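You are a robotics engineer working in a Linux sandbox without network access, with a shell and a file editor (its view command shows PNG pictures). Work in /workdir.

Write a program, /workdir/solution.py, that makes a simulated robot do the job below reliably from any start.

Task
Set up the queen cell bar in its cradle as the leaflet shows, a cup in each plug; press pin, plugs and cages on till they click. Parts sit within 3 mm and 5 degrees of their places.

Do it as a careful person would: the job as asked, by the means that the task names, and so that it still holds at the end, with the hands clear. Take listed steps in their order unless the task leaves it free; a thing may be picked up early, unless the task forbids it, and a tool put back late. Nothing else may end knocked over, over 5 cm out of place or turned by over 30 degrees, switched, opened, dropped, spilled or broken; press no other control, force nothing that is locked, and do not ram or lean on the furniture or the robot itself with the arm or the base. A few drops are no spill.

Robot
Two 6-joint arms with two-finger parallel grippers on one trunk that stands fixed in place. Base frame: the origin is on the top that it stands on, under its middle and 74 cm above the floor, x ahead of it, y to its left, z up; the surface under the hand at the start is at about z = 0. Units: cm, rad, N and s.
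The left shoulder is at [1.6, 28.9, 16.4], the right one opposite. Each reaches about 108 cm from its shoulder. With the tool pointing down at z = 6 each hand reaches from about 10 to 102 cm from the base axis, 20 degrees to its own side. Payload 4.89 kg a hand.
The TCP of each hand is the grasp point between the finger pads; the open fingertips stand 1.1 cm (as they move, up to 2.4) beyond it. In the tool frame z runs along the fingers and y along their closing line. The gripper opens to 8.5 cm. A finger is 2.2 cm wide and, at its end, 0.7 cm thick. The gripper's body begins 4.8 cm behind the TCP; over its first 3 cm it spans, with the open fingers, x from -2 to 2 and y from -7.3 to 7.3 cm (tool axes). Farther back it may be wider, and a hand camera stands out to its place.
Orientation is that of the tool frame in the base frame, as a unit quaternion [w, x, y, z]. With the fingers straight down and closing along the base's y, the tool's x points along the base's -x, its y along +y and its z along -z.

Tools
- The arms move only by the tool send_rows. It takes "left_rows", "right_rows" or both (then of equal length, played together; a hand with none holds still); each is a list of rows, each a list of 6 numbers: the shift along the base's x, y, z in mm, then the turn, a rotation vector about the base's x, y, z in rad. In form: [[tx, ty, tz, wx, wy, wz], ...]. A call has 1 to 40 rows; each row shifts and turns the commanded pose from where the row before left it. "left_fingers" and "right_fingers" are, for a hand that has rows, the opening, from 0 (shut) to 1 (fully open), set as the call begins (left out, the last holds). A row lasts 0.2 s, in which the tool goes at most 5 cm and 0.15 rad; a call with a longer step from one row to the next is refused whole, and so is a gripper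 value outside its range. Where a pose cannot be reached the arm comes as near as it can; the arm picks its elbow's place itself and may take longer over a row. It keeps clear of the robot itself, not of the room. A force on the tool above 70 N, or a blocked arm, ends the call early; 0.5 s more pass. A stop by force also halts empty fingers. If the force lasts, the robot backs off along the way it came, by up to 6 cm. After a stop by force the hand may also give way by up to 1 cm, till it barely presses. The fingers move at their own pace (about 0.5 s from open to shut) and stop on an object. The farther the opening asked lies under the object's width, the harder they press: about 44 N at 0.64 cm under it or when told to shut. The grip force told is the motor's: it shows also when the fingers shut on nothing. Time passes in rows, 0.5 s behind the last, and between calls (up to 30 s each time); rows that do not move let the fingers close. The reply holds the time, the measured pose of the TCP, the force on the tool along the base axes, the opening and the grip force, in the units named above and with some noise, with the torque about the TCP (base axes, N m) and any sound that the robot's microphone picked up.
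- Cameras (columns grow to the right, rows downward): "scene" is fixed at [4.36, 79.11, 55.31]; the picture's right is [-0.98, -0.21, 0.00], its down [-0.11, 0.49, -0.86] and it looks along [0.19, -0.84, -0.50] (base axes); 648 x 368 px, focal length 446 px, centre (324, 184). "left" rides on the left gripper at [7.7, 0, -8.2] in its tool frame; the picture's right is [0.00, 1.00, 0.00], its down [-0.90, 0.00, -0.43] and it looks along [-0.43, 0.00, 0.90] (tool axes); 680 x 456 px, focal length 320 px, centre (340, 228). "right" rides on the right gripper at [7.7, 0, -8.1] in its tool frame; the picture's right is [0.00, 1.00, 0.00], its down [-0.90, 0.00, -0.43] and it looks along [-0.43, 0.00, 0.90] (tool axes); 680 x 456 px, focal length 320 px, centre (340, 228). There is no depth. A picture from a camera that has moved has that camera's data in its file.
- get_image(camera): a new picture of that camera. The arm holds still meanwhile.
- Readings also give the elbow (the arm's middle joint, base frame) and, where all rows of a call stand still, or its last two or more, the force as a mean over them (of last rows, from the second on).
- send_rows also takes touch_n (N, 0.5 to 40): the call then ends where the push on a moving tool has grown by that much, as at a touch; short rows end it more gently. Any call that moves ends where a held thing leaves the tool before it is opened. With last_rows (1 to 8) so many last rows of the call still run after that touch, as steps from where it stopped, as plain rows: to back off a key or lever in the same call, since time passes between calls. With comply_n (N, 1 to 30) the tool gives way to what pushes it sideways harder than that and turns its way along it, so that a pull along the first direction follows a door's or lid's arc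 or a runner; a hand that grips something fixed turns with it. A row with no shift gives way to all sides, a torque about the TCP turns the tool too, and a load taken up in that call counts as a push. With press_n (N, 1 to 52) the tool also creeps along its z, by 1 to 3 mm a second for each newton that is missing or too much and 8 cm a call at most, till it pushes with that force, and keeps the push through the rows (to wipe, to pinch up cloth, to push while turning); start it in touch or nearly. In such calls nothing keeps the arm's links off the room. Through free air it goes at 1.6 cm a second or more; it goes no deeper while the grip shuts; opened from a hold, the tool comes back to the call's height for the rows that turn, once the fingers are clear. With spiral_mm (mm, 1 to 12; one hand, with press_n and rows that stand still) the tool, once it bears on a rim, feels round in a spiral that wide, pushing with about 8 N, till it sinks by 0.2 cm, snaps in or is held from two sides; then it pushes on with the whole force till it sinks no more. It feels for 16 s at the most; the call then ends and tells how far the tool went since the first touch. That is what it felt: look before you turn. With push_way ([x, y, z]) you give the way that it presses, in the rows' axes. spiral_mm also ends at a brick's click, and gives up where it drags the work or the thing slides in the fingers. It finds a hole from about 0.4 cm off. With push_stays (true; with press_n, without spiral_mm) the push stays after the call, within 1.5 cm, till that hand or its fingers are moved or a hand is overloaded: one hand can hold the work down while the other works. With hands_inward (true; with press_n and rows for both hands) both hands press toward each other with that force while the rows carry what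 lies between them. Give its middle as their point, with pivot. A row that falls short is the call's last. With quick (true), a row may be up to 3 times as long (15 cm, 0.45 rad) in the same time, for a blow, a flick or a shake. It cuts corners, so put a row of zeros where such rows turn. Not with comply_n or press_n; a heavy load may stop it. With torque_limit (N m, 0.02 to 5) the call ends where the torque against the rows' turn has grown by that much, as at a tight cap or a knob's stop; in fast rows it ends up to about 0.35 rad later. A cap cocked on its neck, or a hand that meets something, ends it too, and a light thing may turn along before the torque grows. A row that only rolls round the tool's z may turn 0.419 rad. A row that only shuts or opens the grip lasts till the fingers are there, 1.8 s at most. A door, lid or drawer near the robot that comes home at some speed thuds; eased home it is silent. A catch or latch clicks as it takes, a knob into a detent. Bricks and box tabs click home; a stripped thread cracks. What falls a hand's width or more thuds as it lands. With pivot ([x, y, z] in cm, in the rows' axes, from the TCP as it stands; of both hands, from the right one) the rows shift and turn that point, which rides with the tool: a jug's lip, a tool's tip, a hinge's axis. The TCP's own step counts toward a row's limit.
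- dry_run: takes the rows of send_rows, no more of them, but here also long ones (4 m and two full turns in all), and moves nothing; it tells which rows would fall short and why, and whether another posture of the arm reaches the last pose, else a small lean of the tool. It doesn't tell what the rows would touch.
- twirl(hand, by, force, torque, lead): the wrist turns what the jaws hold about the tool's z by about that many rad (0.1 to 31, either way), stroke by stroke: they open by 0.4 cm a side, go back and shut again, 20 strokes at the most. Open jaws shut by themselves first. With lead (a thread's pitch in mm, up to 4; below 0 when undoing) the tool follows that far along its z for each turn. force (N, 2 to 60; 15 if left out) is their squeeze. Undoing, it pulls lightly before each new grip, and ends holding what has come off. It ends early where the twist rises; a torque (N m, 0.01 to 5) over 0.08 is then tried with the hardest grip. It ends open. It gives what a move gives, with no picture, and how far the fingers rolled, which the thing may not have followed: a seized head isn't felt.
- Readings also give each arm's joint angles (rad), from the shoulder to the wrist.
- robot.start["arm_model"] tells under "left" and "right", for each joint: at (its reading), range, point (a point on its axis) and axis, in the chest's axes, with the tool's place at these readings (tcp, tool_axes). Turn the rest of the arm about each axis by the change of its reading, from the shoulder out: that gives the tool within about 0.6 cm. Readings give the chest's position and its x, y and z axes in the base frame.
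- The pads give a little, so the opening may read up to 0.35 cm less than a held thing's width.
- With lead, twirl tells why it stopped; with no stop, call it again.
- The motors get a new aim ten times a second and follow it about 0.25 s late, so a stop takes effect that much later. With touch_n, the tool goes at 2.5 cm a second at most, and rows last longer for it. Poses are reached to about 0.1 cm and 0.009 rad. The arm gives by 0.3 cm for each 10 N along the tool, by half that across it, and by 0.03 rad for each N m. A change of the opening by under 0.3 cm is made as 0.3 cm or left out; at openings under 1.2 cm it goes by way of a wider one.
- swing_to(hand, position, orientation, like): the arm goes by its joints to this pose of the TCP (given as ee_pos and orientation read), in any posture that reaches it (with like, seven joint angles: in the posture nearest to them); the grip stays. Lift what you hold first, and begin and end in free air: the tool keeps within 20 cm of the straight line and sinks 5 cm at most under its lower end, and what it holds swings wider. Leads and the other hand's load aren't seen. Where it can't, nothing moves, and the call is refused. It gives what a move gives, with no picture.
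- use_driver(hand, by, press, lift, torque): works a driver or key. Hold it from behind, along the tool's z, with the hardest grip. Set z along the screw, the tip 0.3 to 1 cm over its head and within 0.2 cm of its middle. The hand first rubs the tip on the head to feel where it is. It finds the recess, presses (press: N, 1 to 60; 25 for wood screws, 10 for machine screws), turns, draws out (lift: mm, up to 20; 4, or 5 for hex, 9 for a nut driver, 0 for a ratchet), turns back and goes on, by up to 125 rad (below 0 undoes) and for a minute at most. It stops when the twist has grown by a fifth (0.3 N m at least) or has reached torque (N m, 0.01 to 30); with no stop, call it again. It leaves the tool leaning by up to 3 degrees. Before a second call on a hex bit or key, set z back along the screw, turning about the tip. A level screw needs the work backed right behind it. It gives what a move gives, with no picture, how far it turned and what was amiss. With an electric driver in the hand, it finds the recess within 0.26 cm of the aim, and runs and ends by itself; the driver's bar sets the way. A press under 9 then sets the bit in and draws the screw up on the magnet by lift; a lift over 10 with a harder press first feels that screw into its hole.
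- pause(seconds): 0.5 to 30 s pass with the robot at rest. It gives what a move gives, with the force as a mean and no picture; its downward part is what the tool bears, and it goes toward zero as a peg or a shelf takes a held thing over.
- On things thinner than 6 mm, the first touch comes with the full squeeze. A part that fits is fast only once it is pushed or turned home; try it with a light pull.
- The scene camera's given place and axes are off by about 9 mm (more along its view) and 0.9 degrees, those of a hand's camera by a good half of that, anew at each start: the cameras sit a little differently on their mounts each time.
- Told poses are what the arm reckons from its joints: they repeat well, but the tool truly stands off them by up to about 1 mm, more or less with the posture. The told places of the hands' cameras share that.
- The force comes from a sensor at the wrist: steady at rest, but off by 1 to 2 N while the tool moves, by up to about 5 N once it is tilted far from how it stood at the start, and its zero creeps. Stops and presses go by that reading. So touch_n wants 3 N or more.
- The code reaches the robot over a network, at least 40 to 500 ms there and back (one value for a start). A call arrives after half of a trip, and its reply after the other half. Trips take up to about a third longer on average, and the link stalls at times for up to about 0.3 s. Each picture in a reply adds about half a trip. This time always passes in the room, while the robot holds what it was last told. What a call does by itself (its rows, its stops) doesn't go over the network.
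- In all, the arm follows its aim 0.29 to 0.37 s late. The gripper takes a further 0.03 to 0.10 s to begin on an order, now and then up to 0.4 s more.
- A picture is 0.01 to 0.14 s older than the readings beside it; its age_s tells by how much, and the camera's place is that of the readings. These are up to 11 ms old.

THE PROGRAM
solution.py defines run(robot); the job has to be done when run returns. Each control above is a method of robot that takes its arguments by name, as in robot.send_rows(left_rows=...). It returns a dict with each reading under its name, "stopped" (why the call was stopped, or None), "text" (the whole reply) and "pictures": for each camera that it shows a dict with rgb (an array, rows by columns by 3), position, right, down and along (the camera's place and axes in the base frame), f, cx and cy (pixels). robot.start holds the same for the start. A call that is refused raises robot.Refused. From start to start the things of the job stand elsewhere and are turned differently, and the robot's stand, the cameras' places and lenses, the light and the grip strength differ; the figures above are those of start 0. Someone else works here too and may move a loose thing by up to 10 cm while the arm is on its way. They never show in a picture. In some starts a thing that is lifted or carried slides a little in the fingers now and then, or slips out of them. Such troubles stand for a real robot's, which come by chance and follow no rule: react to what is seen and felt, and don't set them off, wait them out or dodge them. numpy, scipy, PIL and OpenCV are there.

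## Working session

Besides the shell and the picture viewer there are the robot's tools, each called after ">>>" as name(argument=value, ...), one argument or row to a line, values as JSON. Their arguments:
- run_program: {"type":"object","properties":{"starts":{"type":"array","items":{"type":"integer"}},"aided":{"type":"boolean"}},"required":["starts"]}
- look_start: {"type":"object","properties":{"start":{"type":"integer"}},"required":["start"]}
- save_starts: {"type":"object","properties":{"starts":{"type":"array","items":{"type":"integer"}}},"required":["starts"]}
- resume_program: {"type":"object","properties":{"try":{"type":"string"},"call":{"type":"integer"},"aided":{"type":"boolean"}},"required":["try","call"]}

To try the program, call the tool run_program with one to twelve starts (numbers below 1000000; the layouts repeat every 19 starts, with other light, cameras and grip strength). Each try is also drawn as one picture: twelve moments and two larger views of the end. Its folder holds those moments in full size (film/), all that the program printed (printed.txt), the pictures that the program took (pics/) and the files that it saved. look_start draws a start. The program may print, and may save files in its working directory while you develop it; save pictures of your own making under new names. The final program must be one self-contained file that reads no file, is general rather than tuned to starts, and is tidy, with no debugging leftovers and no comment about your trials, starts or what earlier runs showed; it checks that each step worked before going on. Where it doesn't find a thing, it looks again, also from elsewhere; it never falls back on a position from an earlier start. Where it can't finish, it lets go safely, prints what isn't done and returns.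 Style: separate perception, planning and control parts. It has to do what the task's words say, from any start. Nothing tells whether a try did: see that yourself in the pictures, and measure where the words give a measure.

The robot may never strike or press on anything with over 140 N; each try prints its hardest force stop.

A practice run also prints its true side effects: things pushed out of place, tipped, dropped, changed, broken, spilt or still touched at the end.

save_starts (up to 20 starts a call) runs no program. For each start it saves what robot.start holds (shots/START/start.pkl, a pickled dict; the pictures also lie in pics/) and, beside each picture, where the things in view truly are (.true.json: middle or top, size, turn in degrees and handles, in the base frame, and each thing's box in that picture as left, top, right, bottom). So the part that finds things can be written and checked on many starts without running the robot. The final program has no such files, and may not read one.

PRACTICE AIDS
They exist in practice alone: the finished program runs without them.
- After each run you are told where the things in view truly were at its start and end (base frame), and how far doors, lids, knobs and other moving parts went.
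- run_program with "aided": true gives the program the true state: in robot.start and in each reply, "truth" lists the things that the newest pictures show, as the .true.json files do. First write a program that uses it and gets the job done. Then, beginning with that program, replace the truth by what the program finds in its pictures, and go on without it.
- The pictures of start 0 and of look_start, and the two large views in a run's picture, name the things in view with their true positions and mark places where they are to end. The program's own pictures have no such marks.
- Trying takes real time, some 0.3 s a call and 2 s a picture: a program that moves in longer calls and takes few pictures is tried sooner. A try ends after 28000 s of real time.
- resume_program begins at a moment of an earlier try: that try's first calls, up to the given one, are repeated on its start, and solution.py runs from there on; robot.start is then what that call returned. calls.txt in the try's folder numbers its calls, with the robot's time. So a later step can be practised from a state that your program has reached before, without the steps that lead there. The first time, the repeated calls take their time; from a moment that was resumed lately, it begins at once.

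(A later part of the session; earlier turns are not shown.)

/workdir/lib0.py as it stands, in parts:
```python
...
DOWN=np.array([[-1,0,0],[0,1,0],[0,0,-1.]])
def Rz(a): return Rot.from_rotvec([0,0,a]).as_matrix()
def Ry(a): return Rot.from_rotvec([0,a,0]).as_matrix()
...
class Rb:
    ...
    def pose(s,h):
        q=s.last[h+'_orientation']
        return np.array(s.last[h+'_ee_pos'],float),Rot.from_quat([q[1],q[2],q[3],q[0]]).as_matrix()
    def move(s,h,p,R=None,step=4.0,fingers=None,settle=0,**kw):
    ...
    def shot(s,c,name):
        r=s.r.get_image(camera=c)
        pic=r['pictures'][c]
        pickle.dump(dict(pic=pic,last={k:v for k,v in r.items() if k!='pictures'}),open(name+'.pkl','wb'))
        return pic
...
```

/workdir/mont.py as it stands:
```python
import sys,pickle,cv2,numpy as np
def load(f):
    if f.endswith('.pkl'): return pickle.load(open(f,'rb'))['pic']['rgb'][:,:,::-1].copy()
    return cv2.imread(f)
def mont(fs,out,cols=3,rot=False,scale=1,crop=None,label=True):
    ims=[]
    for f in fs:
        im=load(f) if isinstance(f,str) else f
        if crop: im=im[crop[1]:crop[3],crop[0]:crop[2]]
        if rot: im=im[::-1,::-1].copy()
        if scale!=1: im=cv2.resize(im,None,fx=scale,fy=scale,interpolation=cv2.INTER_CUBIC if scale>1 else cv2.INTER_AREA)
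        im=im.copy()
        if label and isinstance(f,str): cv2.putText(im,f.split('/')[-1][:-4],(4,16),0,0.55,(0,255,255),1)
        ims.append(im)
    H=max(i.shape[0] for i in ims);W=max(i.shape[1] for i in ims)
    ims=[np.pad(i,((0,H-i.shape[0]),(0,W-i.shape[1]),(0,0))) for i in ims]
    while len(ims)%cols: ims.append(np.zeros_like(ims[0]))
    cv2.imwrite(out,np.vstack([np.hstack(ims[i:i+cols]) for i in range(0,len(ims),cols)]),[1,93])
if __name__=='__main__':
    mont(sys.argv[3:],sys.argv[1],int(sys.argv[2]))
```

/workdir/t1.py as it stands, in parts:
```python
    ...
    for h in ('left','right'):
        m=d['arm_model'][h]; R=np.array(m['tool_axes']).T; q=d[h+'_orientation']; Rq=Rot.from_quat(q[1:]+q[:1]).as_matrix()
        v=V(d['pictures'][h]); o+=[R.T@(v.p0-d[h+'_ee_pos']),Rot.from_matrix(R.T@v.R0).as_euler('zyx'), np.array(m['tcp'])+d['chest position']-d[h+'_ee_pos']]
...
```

View /workdir/v/a.jpg

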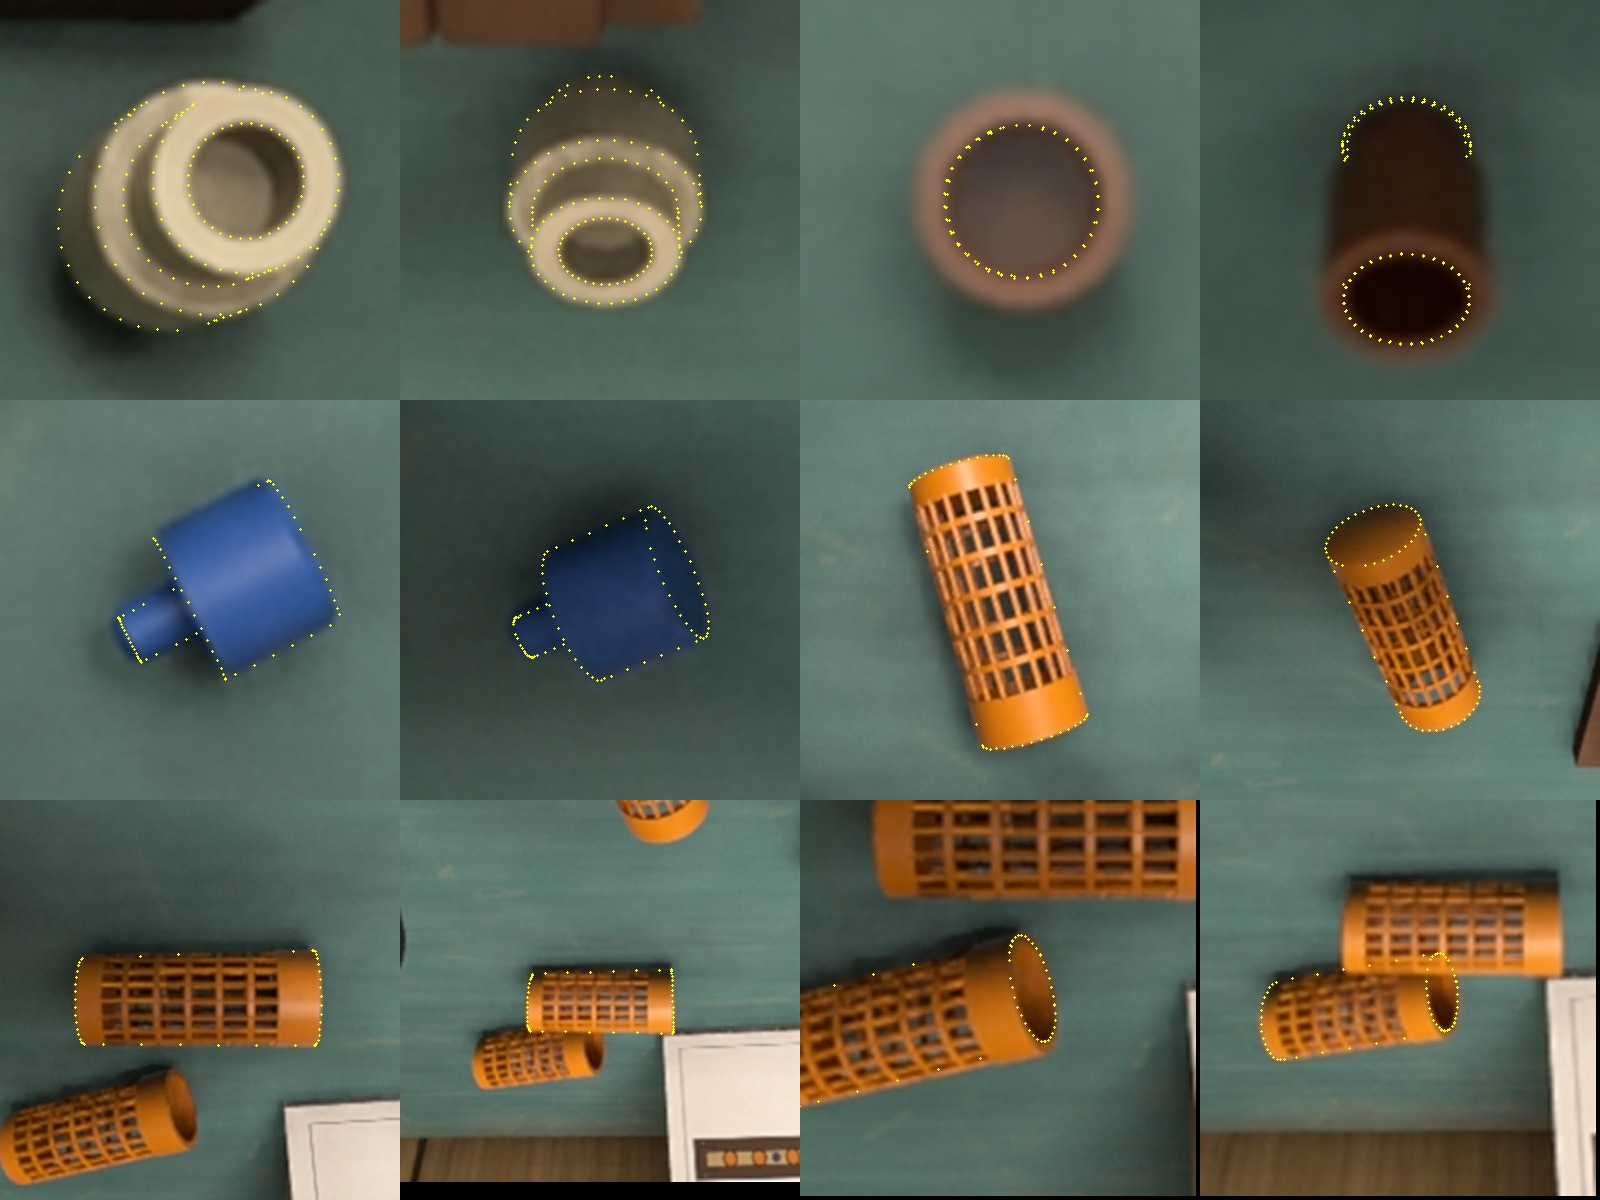

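```bash
cd /workdir; cat > solution.py <<'EOF'
import sys, os
sys.path.insert(0,'/workdir')
from lib0 import *
np.set_printoptions(suppress=True,linewidth=150,precision=3)
MR=Rot.from_euler('zyx',[np.pi/2,-0.445,0]).as_matrix()
def run(robot):
    b=Rb(robot); h='right'
    p,R=b.pose(h); cmd=[p,R]
    def rep(tag,pic=False):
        p,R=b.pose(h); s=f"{tag} t={b.last['time_s']} dp={(p-cmd[0])*10} dw={Rot.from_matrix(R@cmd[1].T).as_rotvec()*1000} F={b.last[h+'_ft_force']}"
        if pic:
            c=robot.get_image(camera=h)['pictures'][h]; Rc=np.array([c['right'],c['down'],c['along']]).T@MR.T
            s+=f" cam dw={Rot.from_matrix(Rc@cmd[1].T).as_rotvec()*1000} mount={Rc.T@(c['position']-p)}"
        print(s)
    def go(p,R,settle=0):
        d=np.array(p,float)-cmd[0]; w=Rot.from_matrix(R@cmd[1].T).as_rotvec()
        n=int(max(1,np.ceil(np.linalg.norm(d)/4),np.ceil(np.linalg.norm(w)/0.14)))
        b.last=robot.send_rows(right_rows=[[float(x) for x in np.r_[d*10/n,w/n]]]*n+[[0]*6]*settle); cmd[:]=[np.array(p,float),R]
    for p,R in (([40,-20,20],DOWN),([35,-5,15],Rz(1.5)@DOWN),([30,-30,15],Rz(-1)@Ry(.4)@DOWN),([37,-10,14],Rz(1.57)@Ry(-1.1)@DOWN)):
        go(p,R); rep('move',True)
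        go(p,R); rep('zero',True)
        b.last=robot.pause(seconds=1); rep('pause')
        for d in ([.02,0,0],[.02,0,0],[-.02,0,0],[0,.03,0],[0,0,-.03]):
            go(cmd[0]+d,R); rep(str(d))
        go(cmd[0],Rz(.002)@R); rep('rz',True)
    go([37,-10,14],DOWN)
    b.move('left',[37,22,16],Rz(-1.57)@Ry(-.9)@DOWN,settle=2); b.shot('left','s0')
    go([37,-10,14],Rz(1.57)@DOWN,2); b.shot('left','s1'); b.shot('scene','sc')
    b.last=robot.send_rows(right_rows=[[0]*6]*3,right_fingers=.25); b.shot('left','s2')
    go([37,-10,14],Rz(-1.57)@DOWN,2); b.shot('left','s3')
    go([37,-10,4],DOWN,0) if False else None
    print(robot.dry_run(right_rows=[[-250,-300,-100,0,0,0]]))
    print(robot.dry_run(right_rows=[[-50,0,0,0,0,0]]))
    print(robot.dry_run(right_rows=[[0,0,0,0,0,-2.5]]))
    print(robot.dry_run(right_rows=[[0,300,0,0,0,0]]))
EOF
```

```text
(no output)
```

>>> run_program(
  starts=[0],
  aided=true,
)

```text
start 0: the program ran to its end; ended at 94 s after 62 calls; force stops 0; side effects: none; picture: runs/005_start0/film.png
truly, at the start (base frame, cm): cell bar middle [21.9, -23.5, 0.9], turned 77.0 degrees; cell cup middle [48.3, 0.6, 0.9], turned -151.0 degrees; cell cup middle [47.1, 9.3, 0.9], turned 25.0 degrees; cell cup middle [20.2, 26.3, 0.9], turned -109.0 degrees; cell cup middle [29.5, 31.5, 0.9], turned 136.0 degrees; cup plug middle [17.1, 4.7, 1.1], turned 133.0 degrees; queen cage middle [51.1, -25.8, 1.5], turned -92.0 degrees; cup plug middle [29.3, 35.8, 1.1], turned -63.0 degrees; queen cage middle [32.6, -23.8, 1.5], turned -165.0 degrees; cup plug middle [15.9, 31.4, 1.1], turned 176.0 degrees; queen cage middle [58.0, -29.9, 1.5], turned -69.0 degrees; cup plug middle [43.4, 16.0, 1.1], turned -178.0 degrees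; queen cage middle [27.4, -46.1, 1.5], turned -34.0 degrees; year pin middle [41.7, -35.8, 0.8], turned -63.0 degrees; leaflet middle [65.7, -0.8, 13.3], turned -85.0 degrees
truly, at the end (base frame, cm): cell bar middle [21.9, -23.5, 0.9], turned 77.0 degrees; cell cup middle [48.3, 0.6, 0.9], turned -151.0 degrees; cell cup middle [47.1, 9.3, 0.9], turned 25.0 degrees; cell cup middle [20.2, 26.3, 0.9], turned -109.0 degrees; cell cup middle [29.5, 31.5, 0.9], turned 136.0 degrees; cup plug middle [17.1, 4.7, 1.1], turned 133.0 degrees; queen cage middle [51.1, -25.8, 1.5], turned -92.0 degrees; cup plug middle [29.3, 35.8, 1.1], turned -63.0 degrees; queen cage middle [32.6, -23.8, 1.5], turned -165.0 degrees; cup plug middle [15.9, 31.4, 1.1], turned 176.0 degrees; queen cage middle [58.0, -29.9, 1.5], turned -69.0 degrees; cup plug middle [43.4, 16.0, 1.1], turned -178.0 degrees; queen cage middle [27.4, -46.1, 1.5], turned -34.0 degrees; year pin middle [41.7, -35.8, 0.8], turned -63.0 degrees; leaflet middle [65.7, -0.8, 13.3], turned -85.0 degrees; top bar middle [49.9, 60.5, 0.9], turned -90.0 degrees
2.0], 'yaw': -63.0, 'tilt': 90, 'foot_top_z': [0.0, 1.6]}, {'name': 'leaflet', 'centre': [65.7, -0.8, 13.3], 'size': [42.0, 19.3, 26.5], 'yaw': -85.0, 'tilt': 0, 'foot_top_z': [0.0, 26.5]}, {'name': 'top bar', 'centre': [39.3, 60.5, 0.9], 'size': [24.8, 2.2, 1.8], 'yaw': -90.0, 'tilt': 0, 'foot_top_z': [0.0, 1.8]}], 'pictures': {}}
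{'stopped': None, 'text': 'every row is in reach', 'every row is in reach': '', 'truth': [{'name': 'cell bar', 'centre': [21.9, -23.5, 0.9], 'size': [29.0, 2.5, 1.8], 'yaw': 77.0, 'tilt': 0, 'foot_top_z': [0.0, 1.8]}, {'name': 'cell cup', 'centre': [48.3, 0.6, 0.9], 'size': [1.2, 1.2, 1.7], 'yaw': -151.0, 'tilt': 0, 'foot_top_z': [0.0, 1.7]}, {'name': 'cell cup', 'centre': [47.1, 9.3, 0.9], 'size': [1.2, 1.2, 1.7], 'yaw': 25.0, 'tilt': 0, 'foot_top_z': [0.0, 1.7]}, {'name': 'cell cup', 'centre': [20.2, 26.3, 0.9], 'size': [1.2, 1.2, 1.7], 'yaw': -109.0, 'tilt': 0, 'foot_top_z': [0.0, 1.7]}, {'name': 'cell cup', 'centre': [29.5, 31.5, 0.9], 'size': [1.2, 1.2, 1.7], 'yaw': 136.0, 'tilt': 0, 'foot_top_z': [0.0, 1.7]}, {'name': 'cup plug', 'centre': [17.1, 4.7, 1.1], 'size': [2.1, 2.1, 2.2], 'yaw': 133.0, 'tilt': 0, 'foot_top_z': [0.0, 2.2]}, {'name': 'queen cage', 'centre': [51.1, -25.8, 1.5], 'size': [3.0, 3.0, 7.2], 'yaw': -92.0, 'tilt': 91, 'foot_top_z': [-0.1, 3.0]}, {'name': 'cup plug', 'centre': [29.3, 35.8, 1.1], 'size': [2.1, 2.1, 2.2], 'yaw': -63.0, 'tilt': 0, 'foot_top_z': [0.0, 2.2]}, {'name': 'queen cage', 'centre': [32.6, -23.8, 1.5], 'size': [3.0, 3.0, 7.2], 'yaw': -165.0, 'tilt': 91, 'foot_top_z': [-0.1, 3.0]}, {'name': 'cup plug', 'centre': [15.9, 31.4, 1.1], 'size': [2.1, 2.1, 2.2], 'yaw': 176.0, 'tilt': 0, 'foot_top_z': [0.0, 2.2]}, {'name': 'queen cage', 'centre': [58.0, -29.9, 1.5], 'size': [3.0, 3.0, 7.2], 'yaw': -69.0, 'tilt': 91, 'foot_top_z': [-0.1, 3.0]}, {'name': 'cup plug', 'centre': [43.4, 16.0, 1.1], 'size': [2.1, 2.1, 2.2], 'yaw': -178.0, 'tilt': 0, 'foot_top_z': [0.0, 2.2]}, {'name': 'queen cage', 'centre': [27.4, -46.1, 1.5], 'size': [3.0, 3.0, 7.2], 'yaw': -34.0, 'tilt': 91, 'foot_top_z': [-0.1, 3.0]}, {'name': 'year pin', 'centre': [41.7, -35.8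, 0.8], 'size': [1.6, 1.6, 2.0], 'yaw': -63.0, 'tilt': 90, 'foot_top_z': [0.0, 1.6]}, {'name': 'leaflet', 'centre': [65.7, -0.8, 13.3], 'size': [42.0, 19.3, 26.5], 'yaw': -85.0, 'tilt': 0, 'foot_top_z': [0.0, 26.5]}, {'name': 'top bar', 'centre': [39.3, 60.5, 0.9], 'size': [24.8, 2.2, 1.8], 'yaw': -90.0, 'tilt': 0, 'foot_top_z': [0.0, 1.8]}], 'pictures': {}}
```

```bash
cd /workdir; cut -c1-260 runs/005_start0/printed.txt; python3 -c "
from mont import *
d='runs/005_start0/'
mont([d+f'{n}.pkl' for n in ['s0','s1','s2','s3']],'v/a.jpg',2,rot=True,scale=1.2)"
```

```text
move t=2.5 dp=[ 0.1  0.1 -0.4] dw=[-2. -2.  0.] F=[0.3, -0.3, -0.1] cam dw=[ 0.553  0.495 -1.02 ] mount=[ 7.704  0.026 -8.146]
zero t=4.5 dp=[ 0.3 -0.2 -0.3] dw=[0. 0. 0.] F=[0.4, -0.2, -0.1] cam dw=[ 0.465  0.495 -0.901] mount=[ 7.714  0.047 -8.136]
pause t=7.2 dp=[ 0.3 -0.2 -0.3] dw=[0. 0. 0.] F=[0.0, -0.3, -0.2]
[0.02, 0, 0] t=8.5 dp=[ 0.2 -0.2 -0.3] dw=[0. 0. 0.] F=[0.2, -0.2, -0.1]
[0.02, 0, 0] t=9.8 dp=[-0.  -0.2 -0.3] dw=[0. 0. 0.] F=[0.4, -0.3, -0.2]
[-0.02, 0, 0] t=11.1 dp=[ 0.2 -0.2 -0.3] dw=[0. 0. 0.] F=[0.1, -0.2, -0.2]
[0, 0.03, 0] t=12.4 dp=[ 0.1 -0.5 -0.3] dw=[0. 0. 0.] F=[0.0, -0.3, -0.2]
[0, 0, -0.03] t=13.8 dp=[ 0.1 -0.5  0. ] dw=[0. 0. 0.] F=[0.1, -0.3, -0.3]
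rz t=15.1 dp=[ 0.1 -0.5  0. ] dw=[ 0.  0. -2.] F=[0.2, -0.3, -0.1] cam dw=[ 0.465  0.495 -2.901] mount=[ 7.714  0.047 -8.136]
move t=19.1 dp=[-0.5 -0.6  0.4] dw=[-2.827  0.1   -1.359] F=[0.2, -0.1, -0.1] cam dw=[-3.016  1.666 -3.044] mount=[ 7.656  0.008 -8.127]
zero t=21.1 dp=[-0.4 -0.7  0.4] dw=[-2.825  0.1   -2.721] F=[0.1, -0.5, -0.1] cam dw=[-3.016  1.64  -3.371] mount=[ 7.647  0.017 -8.127]
pause t=23.8 dp=[-0.4 -0.7  0.4] dw=[-2.825  0.1   -2.721] F=[0.1, -0.2, 0.2]
[0.02, 0, 0] t=25.1 dp=[-0.6 -0.7  0.4] dw=[-2.825  0.1   -2.721] F=[0.1, -0.1, -0.1]
[0.02, 0, 0] t=26.4 dp=[-0.8 -0.7  0.4] dw=[-2.825  0.1   -2.721] F=[0.1, -0.3, 0.0]
[-0.02, 0, 0] t=27.7 dp=[-0.6 -0.7  0.4] dw=[-2.825  0.1   -2.721] F=[0.1, -0.3, 0.1]
[0, 0.03, 0] t=29.0 dp=[-0.6 -1.   0.4] dw=[-2.825  0.1   -2.721] F=[0.3, -0.2, 0.1]
[0, 0, -0.03] t=30.3 dp=[-0.6 -1.   0.7] dw=[-2.825  0.1   -2.721] F=[0.2, -0.3, -0.1]
rz t=31.6 dp=[-0.6 -1.   0.7] dw=[-2.825  0.097 -4.721] F=[0.1, -0.5, 0.0] cam dw=[-3.017  1.637 -5.371] mount=[ 7.647  0.017 -8.127]
move t=37.0 dp=[-0.2 -0.3 -0.6] dw=[ 3.599  4.448 -2.726] F=[-0.1, 0.3, 0.3] cam dw=[ 0.75   4.649 -2.213] mount=[ 7.74  -0.011 -8.146]
zero t=39.0 dp=[-0.2 -0.2 -0.7] dw=[1.098 3.128 0.091] F=[0.0, 0.2, 0.4] cam dw=[ 0.823  4.563 -1.807] mount=[ 7.736 -0.013 -8.159]
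pause t=41.7 dp=[-0.2 -0.2 -0.7] dw=[1.098 3.128 0.091] F=[0.2, 0.2, 0.3]
[0.02, 0, 0] t=43.0 dp=[-0.4 -0.2 -0.7] dw=[1.098 3.128 0.091] F=[-0.1, 0.2, 0.3]
[0.02, 0, 0] t=44.3 dp=[-0.6 -0.2 -0.7] dw=[1.098 3.128 0.091] F=[-0.4, 0.5, 0.2]
[-0.02, 0, 0] t=45.6 dp=[-0.4 -0.2 -0.7] dw=[1.098 3.128 0.091] F=[-0.1, 0.3, 0.3]
[0, 0.03, 0] t=47.0 dp=[-0.4 -0.5 -0.7] dw=[1.098 3.128 0.091] F=[0.1, 0.3, 0.2]
[0, 0, -0.03] t=48.3 dp=[-0.4 -0.5 -0.4] dw=[1.098 3.128 0.091] F=[0.1, 0.2, 0.3]
rz t=49.6 dp=[-0.4 -0.5 -0.4] dw=[ 1.095  3.129 -1.909] F=[0.3, 0.4, 0.3] cam dw=[ 0.818  4.564 -3.78 ] mount=[ 7.736 -0.013 -8.159]
move t=55.4 dp=[-0.1 -0.2 -0.5] dw=[ 0.717 -0.     0.796] F=[-0.8, -2.1, 0.3] cam dw=[-0.605  1.34  -0.122] mount=[ 7.679  0.045 -8.062]
zero t=57.4 dp=[-0.2 -0.1 -0.6] dw=[-0.488  1.206  1.535] F=[-1.0, -2.0, 0.2] cam dw=[-0.605  1.686 -0.375] mount=[ 7.679  0.042 -8.085]
pause t=60.1 dp=[-0.1 -0.1 -0.6] dw=[-0.488  1.206  1.535] F=[-1.1, -1.9, 0.4]
[0.02, 0, 0] t=61.4 dp=[-0.3 -0.1 -0.6] dw=[-0.488  1.206  1.535] F=[-1.0, -2.0, 0.4]
[0.02, 0, 0] t=62.7 dp=[-0.5 -0.1 -0.6] dw=[-0.488  1.206  1.535] F=[-1.0, -2.0, 0.4]
[-0.02, 0, 0] t=64.1 dp=[-0.3 -0.1 -0.6] dw=[-0.488  1.206  1.535] F=[-0.9, -2.2, 0.4]
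[0, 0.03, 0] t=65.3 dp=[-0.3 -0.4 -0.6] dw=[-0.488  1.206  1.535] F=[-1.2, -2.0, 0.3]
[0, 0, -0.03] t=66.7 dp=[-0.3 -0.4 -0.3] dw=[-0.488  1.206  1.535] F=[-1.1, -2.0, 0.4]
rz t=67.9 dp=[-0.3 -0.4 -0.3] dw=[-0.489  1.205 -0.465] F=[-1.1, -2.1, 0.5] cam dw=[-0.606  1.635 -2.375] mount=[ 7.679  0.052 -8.085]
{'stopped': None, 'text': "right hand would fall short: row 1 (row 1: the arm would meet the robot's body; short by 15.3 cm and 0.0 rad; no clear posture reaches the last pose from here)", 'right hand would fall short': "row 1 (row 1: the arm would meet the ro
{'stopped': None, 'text': 'every row is in reach', 'every row is in reach': '', 'truth': [{'name': 'cell bar', 'centre': [21.9, -23.5, 0.9], 'size': [29.0, 2.5, 1.8], 'yaw': 77.0, 'tilt': 0, 'foot_top_z': [0.0, 1.8]}, {'name': 'cell cup', 'centre': [48.3, 0.6,
{'stopped': None, 'text': 'right hand would fall short: row 1 (row 1: joint 6 at its end (1 is at the shoulder); short by 0.2 cm and 1.501 rad; another posture of the arm reaches the last pose)', 'right hand would fall short': 'row 1 (row 1: joint 6 at its end
{'stopped': None, 'text': 'every row is in reach', 'every row is in reach': '', 'truth': [{'name': 'cell bar', 'centre': [21.9, -23.5, 0.9], 'size': [29.0, 2.5, 1.8], 'yaw': 77.0, 'tilt': 0, 'foot_top_z': [0.0, 1.8]}, {'name': 'cell cup', 'centre': [48.3, 0.6,
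```

View /workdir/v/a.jpg

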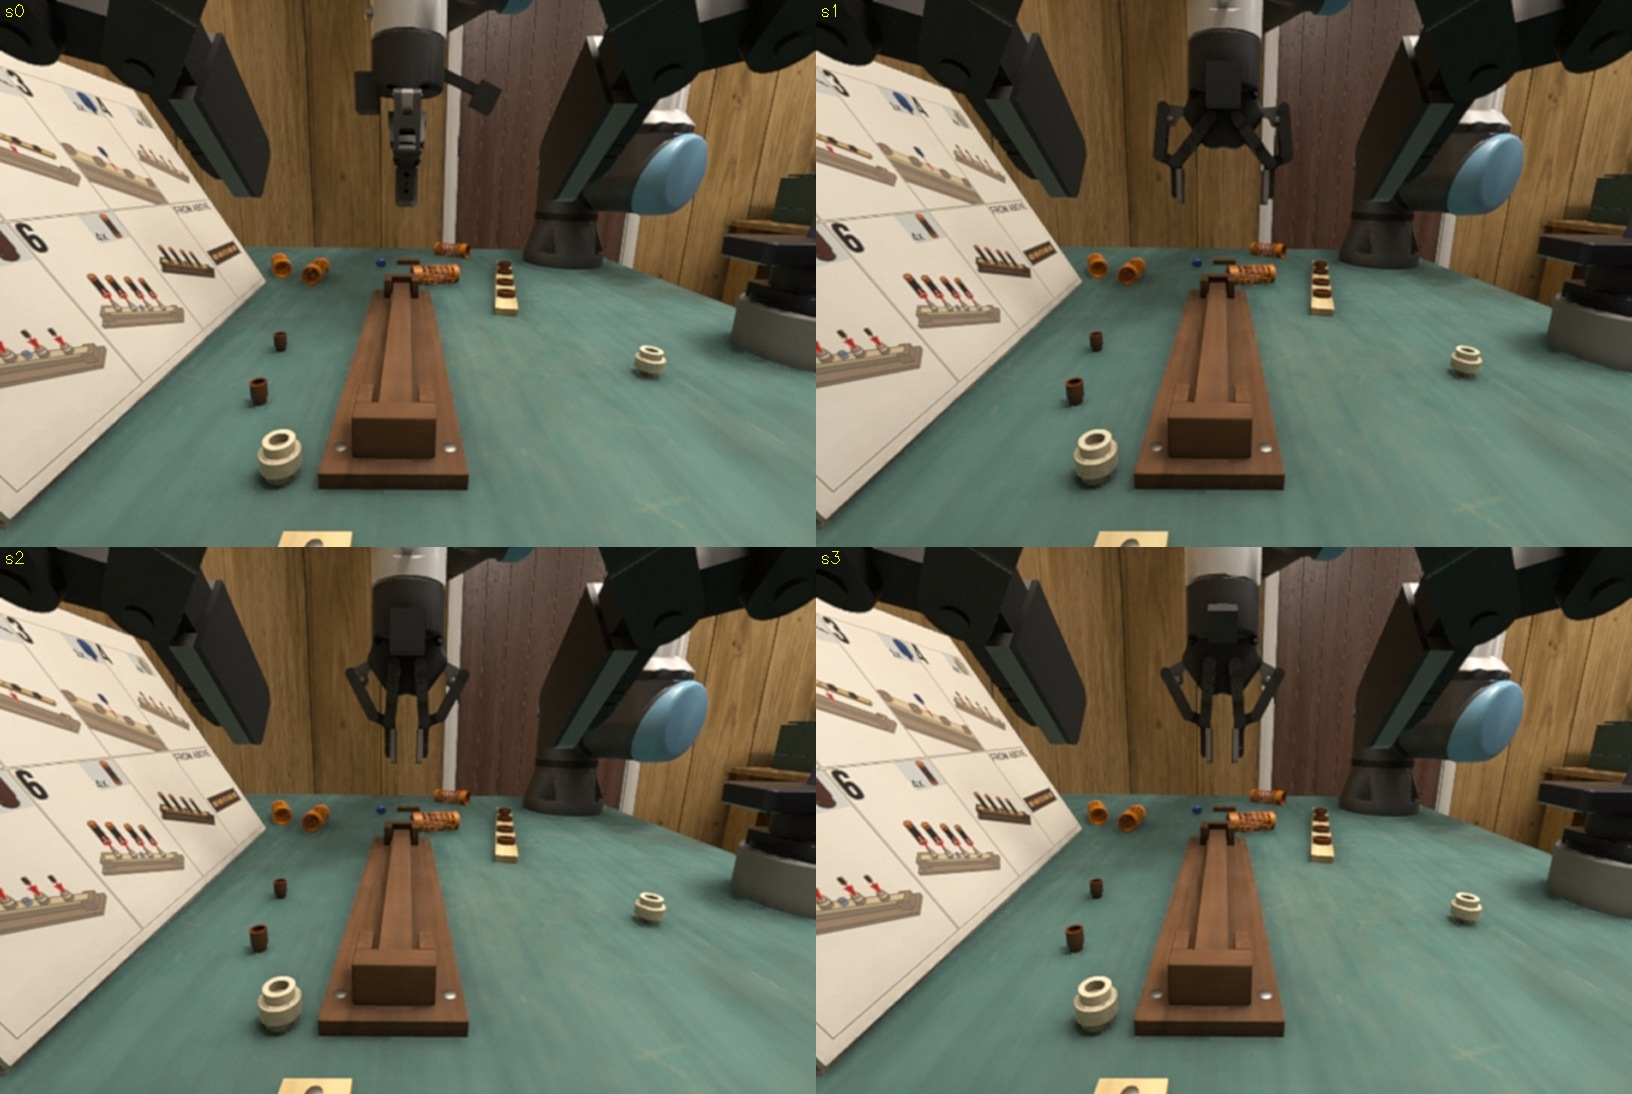

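```bash
cd /workdir; cat > lib1.py <<'EOF'
from lib0 import *
np.set_printoptions(suppress=True,linewidth=150,precision=2)
def tip(w): return 1.1+np.sqrt(5.7**2-(3.6-(8.5-w)/2)**2)-4.419
def ori(yaw,tilt=0): return Rz(yaw)@Ry(tilt)@DOWN
class H:
    def __init__(s,robot,h): s.r=robot; s.h=h; s.last=robot.start
    def pose(s):
        q=s.last[s.h+'_orientation']
        return np.array(s.last[s.h+'_ee_pos'],float),Rot.from_quat([q[1],q[2],q[3],q[0]]).as_matrix()
    def send(s,rows,w=None,**kw):
        a={s.h+'_rows':[[float(x) for x in r] for r in rows]}
        if w is not None: a[s.h+'_fingers']=float(w/8.5)
        s.last=s.r.send_rows(**a,**kw); return s.last
    def go(s,p,R=None,step=4,settle=1,w=None,**kw):
        p0,R0=s.pose(); R=R0 if R is None else R
        d=np.array(p,float)-p0; r=Rot.from_matrix(R@R0.T).as_rotvec()
        n=int(max(1,np.ceil(np.linalg.norm(d)/step),np.ceil(np.linalg.norm(r)/0.14)))
        rows=[np.r_[d*10/n,r/n]]*n+[[0]*6]*settle
        for i in range(0,len(rows),40):
            s.send(rows[i:i+40],w,**kw)
            if s.last['stopped']: break
    def exact(s,p,R,n=3):
        for i in range(n):
            s.go(p,R); p0,R0=s.pose()
            if np.linalg.norm(p0-p)<.025: break
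        print('  exact',i,(p0-p)*10,Rot.from_matrix(R0@R.T).as_rotvec()*1000)
    def rel(s,d,**kw): 
        n=int(np.ceil(np.linalg.norm(d)/kw.pop('step',4))); s.send([np.r_[np.array(d)*10/n,0,0,0]]*n+[[0]*6]*kw.pop('settle',2),**kw)
    def grip(s,w): s.send([[0]*6]*3,w)
    def rep(s,tag):
        r=s.last; h=s.h
        ex={k:v for k,v in r.items() if not k.startswith(('left_','right_','chest','left joints','right joints')) and k not in('text','truth','pictures') and v is not None}
        print(tag,r[h+'_ee_pos'],'F',r[h+'_ft_force'],'T',r[h+'_torque'],'w',r[h+'_opening'],r[h+'_grasp_force'],ex)
    def shot(s,name,c=None):
        c=c or s.h; r=s.r.get_image(camera=c); s.truth=r.get('truth')
        pickle.dump(dict(pic=r['pictures'][c],last={k:v for k,v in s.last.items() if k!='pictures'},truth=s.truth),open(name+'.pkl','wb'))
    def tr(s,name,near,d=6):
        for t in s.truth or []:
            if t['name']==name and np.linalg.norm(np.array(t['centre'][:2])-near[:2])<d: print('   truth',t['name'],t['centre'],t['yaw'],t['tilt'],t['foot_top_z'])
EOF
cat > solution.py <<'EOF'
import sys
sys.path.insert(0,'/workdir')
from lib1 import *
def run(robot):
    a=H(robot,'right'); l=H(robot,'left')
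    l.go([40,35,30],DOWN); a.last=l.last
    a.go([35,-25,20],DOWN)
    p0=a.pose()[0]; o=[]
    for d in [.3]*8+[-.3]*8:
        a.send([[d,0,0,0,0,0],[0]*6]); o.append(round((a.pose()[0]-p0)[0]*10,1))
    print('x steps',np.array(o))
    R=ori(np.radians(76.9)); C=np.array([37.47,.05,0])
    a.go([21.9,-23.45,10],R,w=4); a.shot('bar0')
    a.exact([21.9,-23.45,5],R); a.go([21.9,-23.45,tip(2.5)+.2],R,step=1); a.rep('down')
    a.grip(1.8); a.rep('grip'); a.rel([0,0,6],step=2); a.rep('lift'); a.shot('bar1'); a.tr('cell bar',[22,-23])
    R=ori(np.radians(90.07)); a.go(C+[0,0,9],R,step=2); a.exact(C+[0,0,3.8+tip(2.5)+.2],R); a.shot('bar2'); a.tr('cell bar',C)
    a.rel([0,0,-1.8],step=.2,touch_n=5); a.rep('touch'); a.shot('bar3'); a.tr('cell bar',C)
    a.send([[0]*6]*3,press_n=12); a.rep('press'); a.shot('bar4'); a.tr('cell bar',C)
    if a.pose()[0][2]>2.5+tip(2.5)+.5:
        a.send([[0]*6]*3,press_n=12,spiral_mm=3); a.rep('spiral'); a.shot('bar5'); a.tr('cell bar',C)
    a.grip(4); a.rel([0,0,8]); a.shot('bar6'); a.tr('cell bar',C)
EOF
```

```text
(no output)
```

>>> run_program(
  starts=[0],
  aided=true,
)

```text
start 0: the program ran to its end; ended at 66 s after 39 calls; force stops 0; side effects: none; picture: runs/006_start0/film.png
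truly, at the start (base frame, cm): cell bar middle [21.9, -23.5, 0.9], turned 77.0 degrees; cell cup middle [48.3, 0.6, 0.9], turned -151.0 degrees; cell cup middle [47.1, 9.3, 0.9], turned 25.0 degrees; cell cup middle [20.2, 26.3, 0.9], turned -109.0 degrees; cell cup middle [29.5, 31.5, 0.9], turned 136.0 degrees; cup plug middle [17.1, 4.7, 1.1], turned 133.0 degrees; queen cage middle [51.1, -25.8, 1.5], turned -92.0 degrees; cup plug middle [29.3, 35.8, 1.1], turned -63.0 degrees; queen cage middle [32.6, -23.8, 1.5], turned -165.0 degrees; cup plug middle [15.9, 31.4, 1.1], turned 176.0 degrees; queen cage middle [58.0, -29.9, 1.5], turned -69.0 degrees; cup plug middle [43.4, 16.0, 1.1], turned -178.0 degrees; queen cage middle [27.4, -46.1, 1.5], turned -34.0 degrees; year pin middle [41.7, -35.8, 0.8], turned -63.0 degrees; leaflet middle [65.7, -0.8, 13.3], turned -85.0 degrees
truly, at the end (base frame, cm): cell bar middle [21.9, -23.5, 0.9], turned 77.0 degrees; cell cup middle [48.3, 0.6, 0.9], turned -151.0 degrees; cell cup middle [47.1, 9.3, 0.9], turned 25.0 degrees; cell cup middle [20.2, 26.3, 0.9], turned -109.0 degrees; cell cup middle [29.5, 31.5, 0.9], turned 136.0 degrees; cup plug middle [17.1, 4.7, 1.1], turned 133.0 degrees; queen cage middle [51.1, -25.8, 1.5], turned -92.0 degrees; cup plug middle [29.3, 35.8, 1.1], turned -63.0 degrees; queen cage middle [32.6, -23.8, 1.5], turned -165.0 degrees; cup plug middle [15.9, 31.4, 1.1], turned 176.0 degrees; queen cage middle [58.0, -29.9, 1.5], turned -69.0 degrees; cup plug middle [43.4, 16.0, 1.1], turned -178.0 degrees; queen cage middle [27.4, -46.1, 1.5], turned -34.0 degrees; year pin middle [41.7, -35.8, 0.8], turned -63.0 degrees; leaflet middle [65.7, -0.8, 13.3], turned -85.0 degrees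; top bar middle [49.9, 60.5, 0.9], turned -90.0 degrees
x steps [0.1 0.1 1.2 1.2 1.2 2.1 2.1 2.1 2.1 2.1 1.3 1.3 1.3 1.3 0.5 0.5]
  exact 2 [-0.1 -0.9  0.2] [-2.21 -6.86 -5.17]
down [21.87, -23.42, 3.46] F [-0.4, -0.3, 0.3] T [0.03, -0.05, 0.02] w 4.0 0.1 {'time_s': 40.0, 'right hand out of reach, approached as far as the arm can': "row 3 (row 3: the arm would meet the robot's body; short by 0.8 cm and 0.0 rad)"}
grip [21.85, -23.43, 3.46] F [-0.2, -0.2, 0.3] T [0.01, -0.04, 0.01] w 1.79 0.1 {'time_s': 41.9}
lift [21.83, -23.43, 9.47] F [-0.2, 0.2, -0.2] T [-0.03, -0.03, 0.0] w 1.79 0.1 {'time_s': 44.0}
   truth cell bar [21.9, -23.5, 0.9] 77.0 0 [0.0, 1.8]
  exact 2 [0.3  0.2  0.21] [ 4.24 -1.41  0.19]
touch [37.49, 0.02, 4.93] F [-0.3, -0.3, 1.0] T [0.07, -0.06, 0.02] w 1.79 0.0 {'stopped': "stopped in row 10 (right hand): the force on the tool changed by as much as was asked; the commanded pose now lies on the row's line, as far along as the tool got", 'time_s': 57.2, 'stopped in row 10 (right hand)': "the force on the tool changed by as much as was asked; the commanded pose now lies on the row's line, as far along as the tool got"}
press [37.48, 0.01, 4.89] F [-2.3, -1.5, 10.9] T [-0.1, 0.0, 0.08] w 1.92 16.7 {'time_s': 60.2}
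```

```bash
cd /workdir; cat > solution.py <<'EOF'
import sys
sys.path.insert(0,'/workdir')
from lib1 import *
def run(robot):
    a=H(robot,'right'); l=H(robot,'left')
    l.go([45,40,35],DOWN); a.last=l.last
    for p,R in (([37,-5,12],ori(1.57)),([30,-20,12],ori(-1,.4)),([37,-10,14],ori(1.57,-1.1))):
        a.go(p,R)
        for i in range(3):
            p0,R0=a.pose(); e=np.r_[(p-p0)*10*(i>0),Rot.from_matrix(R@R0.T).as_rotvec()*(i>0)]
            a.send([e+[0,0,4,0,0,0],[0,0,-4,0,0,0],[0]*6]); p0,R0=a.pose(); print((p0-p)*10,Rot.from_matrix(R0@R.T).as_rotvec()*1000)
    for yaw in (0,1.57,-1.57):
        a.go([40,-15,14],ori(yaw)); p0=a.pose()[0]; print('yaw',yaw)
        for x in range(34,4,-4):
            line=''
            for y in range(40,-61,-4):
                d=np.array([x,y,14])-p0; d1=np.array([0,d[1],0]); d2=d-d1
                t=robot.dry_run(right_rows=[[*map(float,d1*10),0,0,0],[*map(float,d2*10),0,0,0],[0,0,-115,0,0,0]])['text']
                c='.' if 'every row' in t else ('b' if 'body' in t else 'o' if 'other' in t and 'meet' in t else 'x')
                if c!='.' and 'another posture' in t: c=c.upper()
                line+=c+' '
                if c!='.': open('why.txt','a').write(f'{yaw} {x} {y} {t}\n')
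            print(f'{x:3d}',line)
    a.go([30,0,20],ori(3.0-.2,0)) if False else None
    a.go([26,0,22],ori(0,.9)); a.shot('pole0'); a.go([26,-10,30],ori(-.4,1.2)); a.shot('pole1')
EOF
```

```text
(no output)
```

>>> run_program(
  starts=[0],
)

```text
start 0: the program ran to its end; ended at 345 s after 644 calls; force stops 0; side effects: none; picture: runs/007_start0/film.png
truly, at the start (base frame, cm): cell bar middle [21.9, -23.5, 0.9], turned 77.0 degrees; cell cup middle [48.3, 0.6, 0.9], turned -151.0 degrees; cell cup middle [47.1, 9.3, 0.9], turned 25.0 degrees; cell cup middle [20.2, 26.3, 0.9], turned -109.0 degrees; cell cup middle [29.5, 31.5, 0.9], turned 136.0 degrees; cup plug middle [17.1, 4.7, 1.1], turned 133.0 degrees; queen cage middle [51.1, -25.8, 1.5], turned -92.0 degrees; cup plug middle [29.3, 35.8, 1.1], turned -63.0 degrees; queen cage middle [32.6, -23.8, 1.5], turned -165.0 degrees; cup plug middle [15.9, 31.4, 1.1], turned 176.0 degrees; queen cage middle [58.0, -29.9, 1.5], turned -69.0 degrees; cup plug middle [43.4, 16.0, 1.1], turned -178.0 degrees; queen cage middle [27.4, -46.1, 1.5], turned -34.0 degrees; year pin middle [41.7, -35.8, 0.8], turned -63.0 degrees; leaflet middle [65.7, -0.8, 13.3], turned -85.0 degrees
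truly, at the end (base frame, cm): cell bar middle [21.9, -23.5, 0.9], turned 77.0 degrees; cell cup middle [48.3, 0.6, 0.9], turned -151.0 degrees; cell cup middle [47.1, 9.3, 0.9], turned 25.0 degrees; cell cup middle [20.2, 26.3, 0.9], turned -109.0 degrees; cell cup middle [29.5, 31.5, 0.9], turned 136.0 degrees; cup plug middle [17.1, 4.7, 1.1], turned 133.0 degrees; queen cage middle [51.1, -25.8, 1.5], turned -92.0 degrees; cup plug middle [29.3, 35.8, 1.1], turned -63.0 degrees; queen cage middle [32.6, -23.8, 1.5], turned -165.0 degrees; cup plug middle [15.9, 31.4, 1.1], turned 176.0 degrees; queen cage middle [58.0, -29.9, 1.5], turned -69.0 degrees; cup plug middle [43.4, 16.0, 1.1], turned -178.0 degrees; queen cage middle [27.4, -46.1, 1.5], turned -34.0 degrees; year pin middle [41.7, -35.8, 0.8], turned -63.0 degrees; leaflet middle [65.7, -0.8, 13.3], turned -85.0 degrees; top bar middle [49.9, 60.5, 0.9], turned -90.0 degrees
[-0.3  0.3  0.3] [ 2.83 -0.   -2.03]
[-0.1  0.4  0.2] [ 2.83 -0.   -2.03]
[-0.1 -0.1 -0.6] [-5.66 -2.83 -2.03]
[ 0.   0.1 -0.4] [ 2.73 -0.45  5.65]
[-0.3  0.   0.3] [ 2.5  -1.65 -3.65]
[-0.3 -0.1 -0.4] [ 2.5  -1.65 -3.65]
[ 0.4 -0.4 -0.5] [ 2.66  0.08 -7.45]
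[-0.6 -0.8  0.3] [  4.6  -10.19   1.18]
[0.5 1.1 0.1] [-7.52  4.36  1.81]
yaw 0
 34 O O O . . . . . . . . . . . . . . . . . . . . . . . 
 30 O O O . . . . . . . . . . . . . . . . b b b b . . . 
 26 O O o o o . . . . . . . . . . . . b b b B B b b b . 
 22 o o o o o O . . . . . . . . . . b b b b b b b b b b 
 18 o o o o o o . . . . . . . . . . b b b b b b b b b b 
 14 o o o o o o o . . . . . . . . b b b b b b b b b b B 
 10 o o o o o o o . . . b . . . . b b b b b b b b b b b 
  6 o o o o o o o . . b b b . . . b b b b b b b b b b b 
yaw 1.57
 34 O O O . . . . . . . . . . . . . . . . . . . . . . . 
 30 O O O . . . . . . . . . . . . . . . . b b b b . . . 
 26 O O O O . . . . . . . . . . . . . b b b B B b b b . 
 22 o o o o o . . . . . . . . . . . b b b b b b b b b b 
 18 o o o o o o . . . . . . . . . . b b b b b b b b x X 
 14 o o o o o o o . . . . . . . . b B b b b b b b b x X 
 10 o o o o o o o . . . b . . . . b b b b b b b b b x x 
  6 o o o o o o o . . b b b . . . b b b b b b b b x x x 
yaw -1.57
 34 O O O . . . . . . . . . . . X X X X X X X X X X X X 
 30 O O O . . . . . . . . . . . X X X X X x x x x X X X 
 26 O O O . . . . . . . . . . . X X X x x x X X x x x X 
 22 o o o o o . . . . . . . . . X X X x x x x x x x x x 
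 18 o o o o o o O . . . . . . . X x X x x x x x x x x x 
 14 o o o o o o o . . . . . . . X x X x x x x x x x x X 
 10 o o o o o o o . . . . . . . X x x x x x x x x x x x 
  6 o o o o o o o . . b b b b . X x x x x x x x x x x x
```

```bash
cd /workdir; sed -E 's/^[^r]*right hand would fall short: //; s/[0-9.]+ cm/N/; s/[0-9.]+ rad/N/; s/row [0-9]/row/g; s/rows? [0-9, to]*//' runs/007_start0/why.txt | sort | uniq -c | sort -rn | cut -c1-220 | head -14; grep -E '^0 (26|22|14) (24|20|16|32) ' runs/007_start0/why.txt | cut -c1-200
cat > solution.py <<'EOF'
import sys
sys.path.insert(0,'/workdir')
from lib1 import *
MR=Rot.from_euler('zyx',[np.pi/2,-0.445,0]).as_matrix()
def run(robot):
    a=H(robot,'right'); l=H(robot,'left')
    l.go([45,40,35],DOWN)
    cmd=[np.array(robot.start['right_ee_pos']),np.array(robot.start['arm_model']['right']['tool_axes']).T]
    def rows(rs):
        for r in rs: cmd[0]=cmd[0]+np.array(r[:3])/10; cmd[1]=Rot.from_rotvec(r[3:]).as_matrix()@cmd[1]
        a.send(list(rs)+[[0]*6])
    def go(p,R):
        d=np.array(p)-cmd[0]; w=Rot.from_matrix(R@cmd[1].T).as_rotvec(); n=int(max(np.linalg.norm(d)/4,np.linalg.norm(w)/.14))+1
        rows([np.r_[d*10/n,w/n]]*n)
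    def rep(t):
        c=robot.get_image(camera='right')['pictures']['right']; Rc=np.array([c['right'],c['down'],c['along']]).T@MR.T
        print(t,(a.pose()[0]-cmd[0])*10,Rot.from_matrix(Rc@cmd[1].T).as_rotvec()*1000,a.last['right_joint angles'])
    go([37,-5,12],ori(1.57)); rep('go')
    for i in range(7): rows([[0,0,0,0,0,.002]]); rep('rz')
    for i in range(6): rows([[0,0,0,0,.002,0]]); rep('ry')
    for s in (2,4,8): rows([[0,0,s,0,0,0],[0,0,-s,0,0,0]]); rep(f'updown{s}')
    for s in (2,4,8): rows([[0,0,s,0,0,0],[0]*6,[0]*6,[0]*6,[0,0,-s,0,0,0]]); rep(f'upwaitdown{s}')
    for s in (.02,.04): rows([[0,0,0,0,0,s],[0,0,0,0,0,-s]]); rep(f'rot{s}')
    for s in (.5,1,2,3): rows([[0,0,-s,0,0,0]]*3); rep(f'down{s}')
    go([37,-10,14],ori(1.57,-1.1)); rep('go')
    for s in (2,4,8): rows([[0,0,s,0,0,0],[0,0,-s,0,0,0]]); rep(f'updown{s}')
    for s in (.5,1,2,3): rows([[0,0,-s,0,0,0]]*3); rep(f'down{s}')
EOF
python3 -c "
from mont import *
d='runs/007_start0/'
mont([d+f'{n}.pkl' for n in ['pole0','pole1']],'v/a.jpg',2)"
```

```text
     47 row, 3 (row: the arm would meet the robot's body; short by N and N; no clear posture reaches the last pose from here)
     33 row, 2, 3 (row: the arm would meet the other arm; short by N and N; no clear posture reaches the last pose from here)
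     26 row, 2, 3 (row: joint 6 at its end (1 is at the shoulder); short by N and N; another posture of the arm reaches the last pose)
     25 row, 3 (row: the arm would meet the other arm; short by N and N; no clear posture reaches the last pose from here)
     22 row, 2, 3 (row: joint 6 at its end (1 is at the shoulder); short by N and N; no clear posture reaches the last pose from here)
     18 (row: the arm would meet the robot's body; short by N and N; no clear posture reaches the last pose from here; it does with the tool turned by [-0.262, 0.0, 0.0] rad about the base axes)
     13 row, 2, 3 (row: joint 6 at its end (1 is at the shoulder); short by N and N; no clear posture reaches the last pose from here; it does with the tool turned by [0.244, 0.07, 0.0] rad about the base axes)
     13 (row: the arm would meet the robot's body; short by N and N; no clear posture reaches the last pose from here; it does with the tool turned by [0.0, -0.262, 0.0] rad about the base axes)
     10 row, 2, 3 (row: the arm would meet the other arm; short by N and N; another posture of the arm reaches the last pose)
     10 (row: the arm would meet the other arm; short by N and N; another posture of the arm reaches the last pose)
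      8 row, 2 (row: the arm would meet the other arm; short by N and N; another posture of the arm reaches the last pose)
      8 (row: joint 6 at its end (1 is at the shoulder); short by N and N; another posture of the arm reaches the last pose)
      7 (row: the arm would meet the robot's body; short by N and N; no clear posture reaches the last pose from here; it does with the tool turned by [-0.192, 0.192, 0.0] rad about the base axes)
      7 (row: the arm would meet the robot's body; short by N and N; no clear posture reaches the last pose from here)
0 26 32 right hand would fall short: row 1, 3 (row 1: the arm would meet the other arm; short by 0.9 cm and 0.0 rad; no clear posture reaches the last pose from here; it does with the tool turned by [
0 26 24 right hand would fall short: row 3 (row 3: the arm would meet the other arm; short by 9.1 cm and 0.0 rad; no clear posture reaches the last pose from here; it does with the tool turned by [-0.
0 22 32 right hand would fall short: row 1, 2, 3 (row 1: the arm would meet the other arm; short by 0.9 cm and 0.0 rad; no clear posture reaches the last pose from here; it does with the tool turned b
0 22 24 right hand would fall short: row 2, 3 (row 2: the arm would meet the other arm; short by 3.2 cm and 0.0 rad; no clear posture reaches the last pose from here; it does with the tool turned by [
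0 22 20 right hand would fall short: row 3 (row 3: the arm would meet the other arm; short by 11.4 cm and 0.0 rad; another posture of the arm reaches the last pose)
0 14 32 right hand would fall short: row 1, 2, 3 (row 1: the arm would meet the other arm; short by 0.9 cm and 0.0 rad; no clear posture reaches the last pose from here)
0 14 24 right hand would fall short: row 2, 3 (row 2: the arm would meet the other arm; short by 11.2 cm and 0.0 rad; no clear posture reaches the last pose from here)
0 14 20 right hand would fall short: row 2, 3 (row 2: the arm would meet the other arm; short by 8.1 cm and 0.0 rad; no clear posture reaches the last pose from here; it does with the tool turned by [
0 14 16 right hand would fall short: row 2, 3 (row 2: the arm would meet the other arm; short by 3.4 cm and 0.0 rad; no clear posture reaches the last pose from here; it does with the tool turned by [
```

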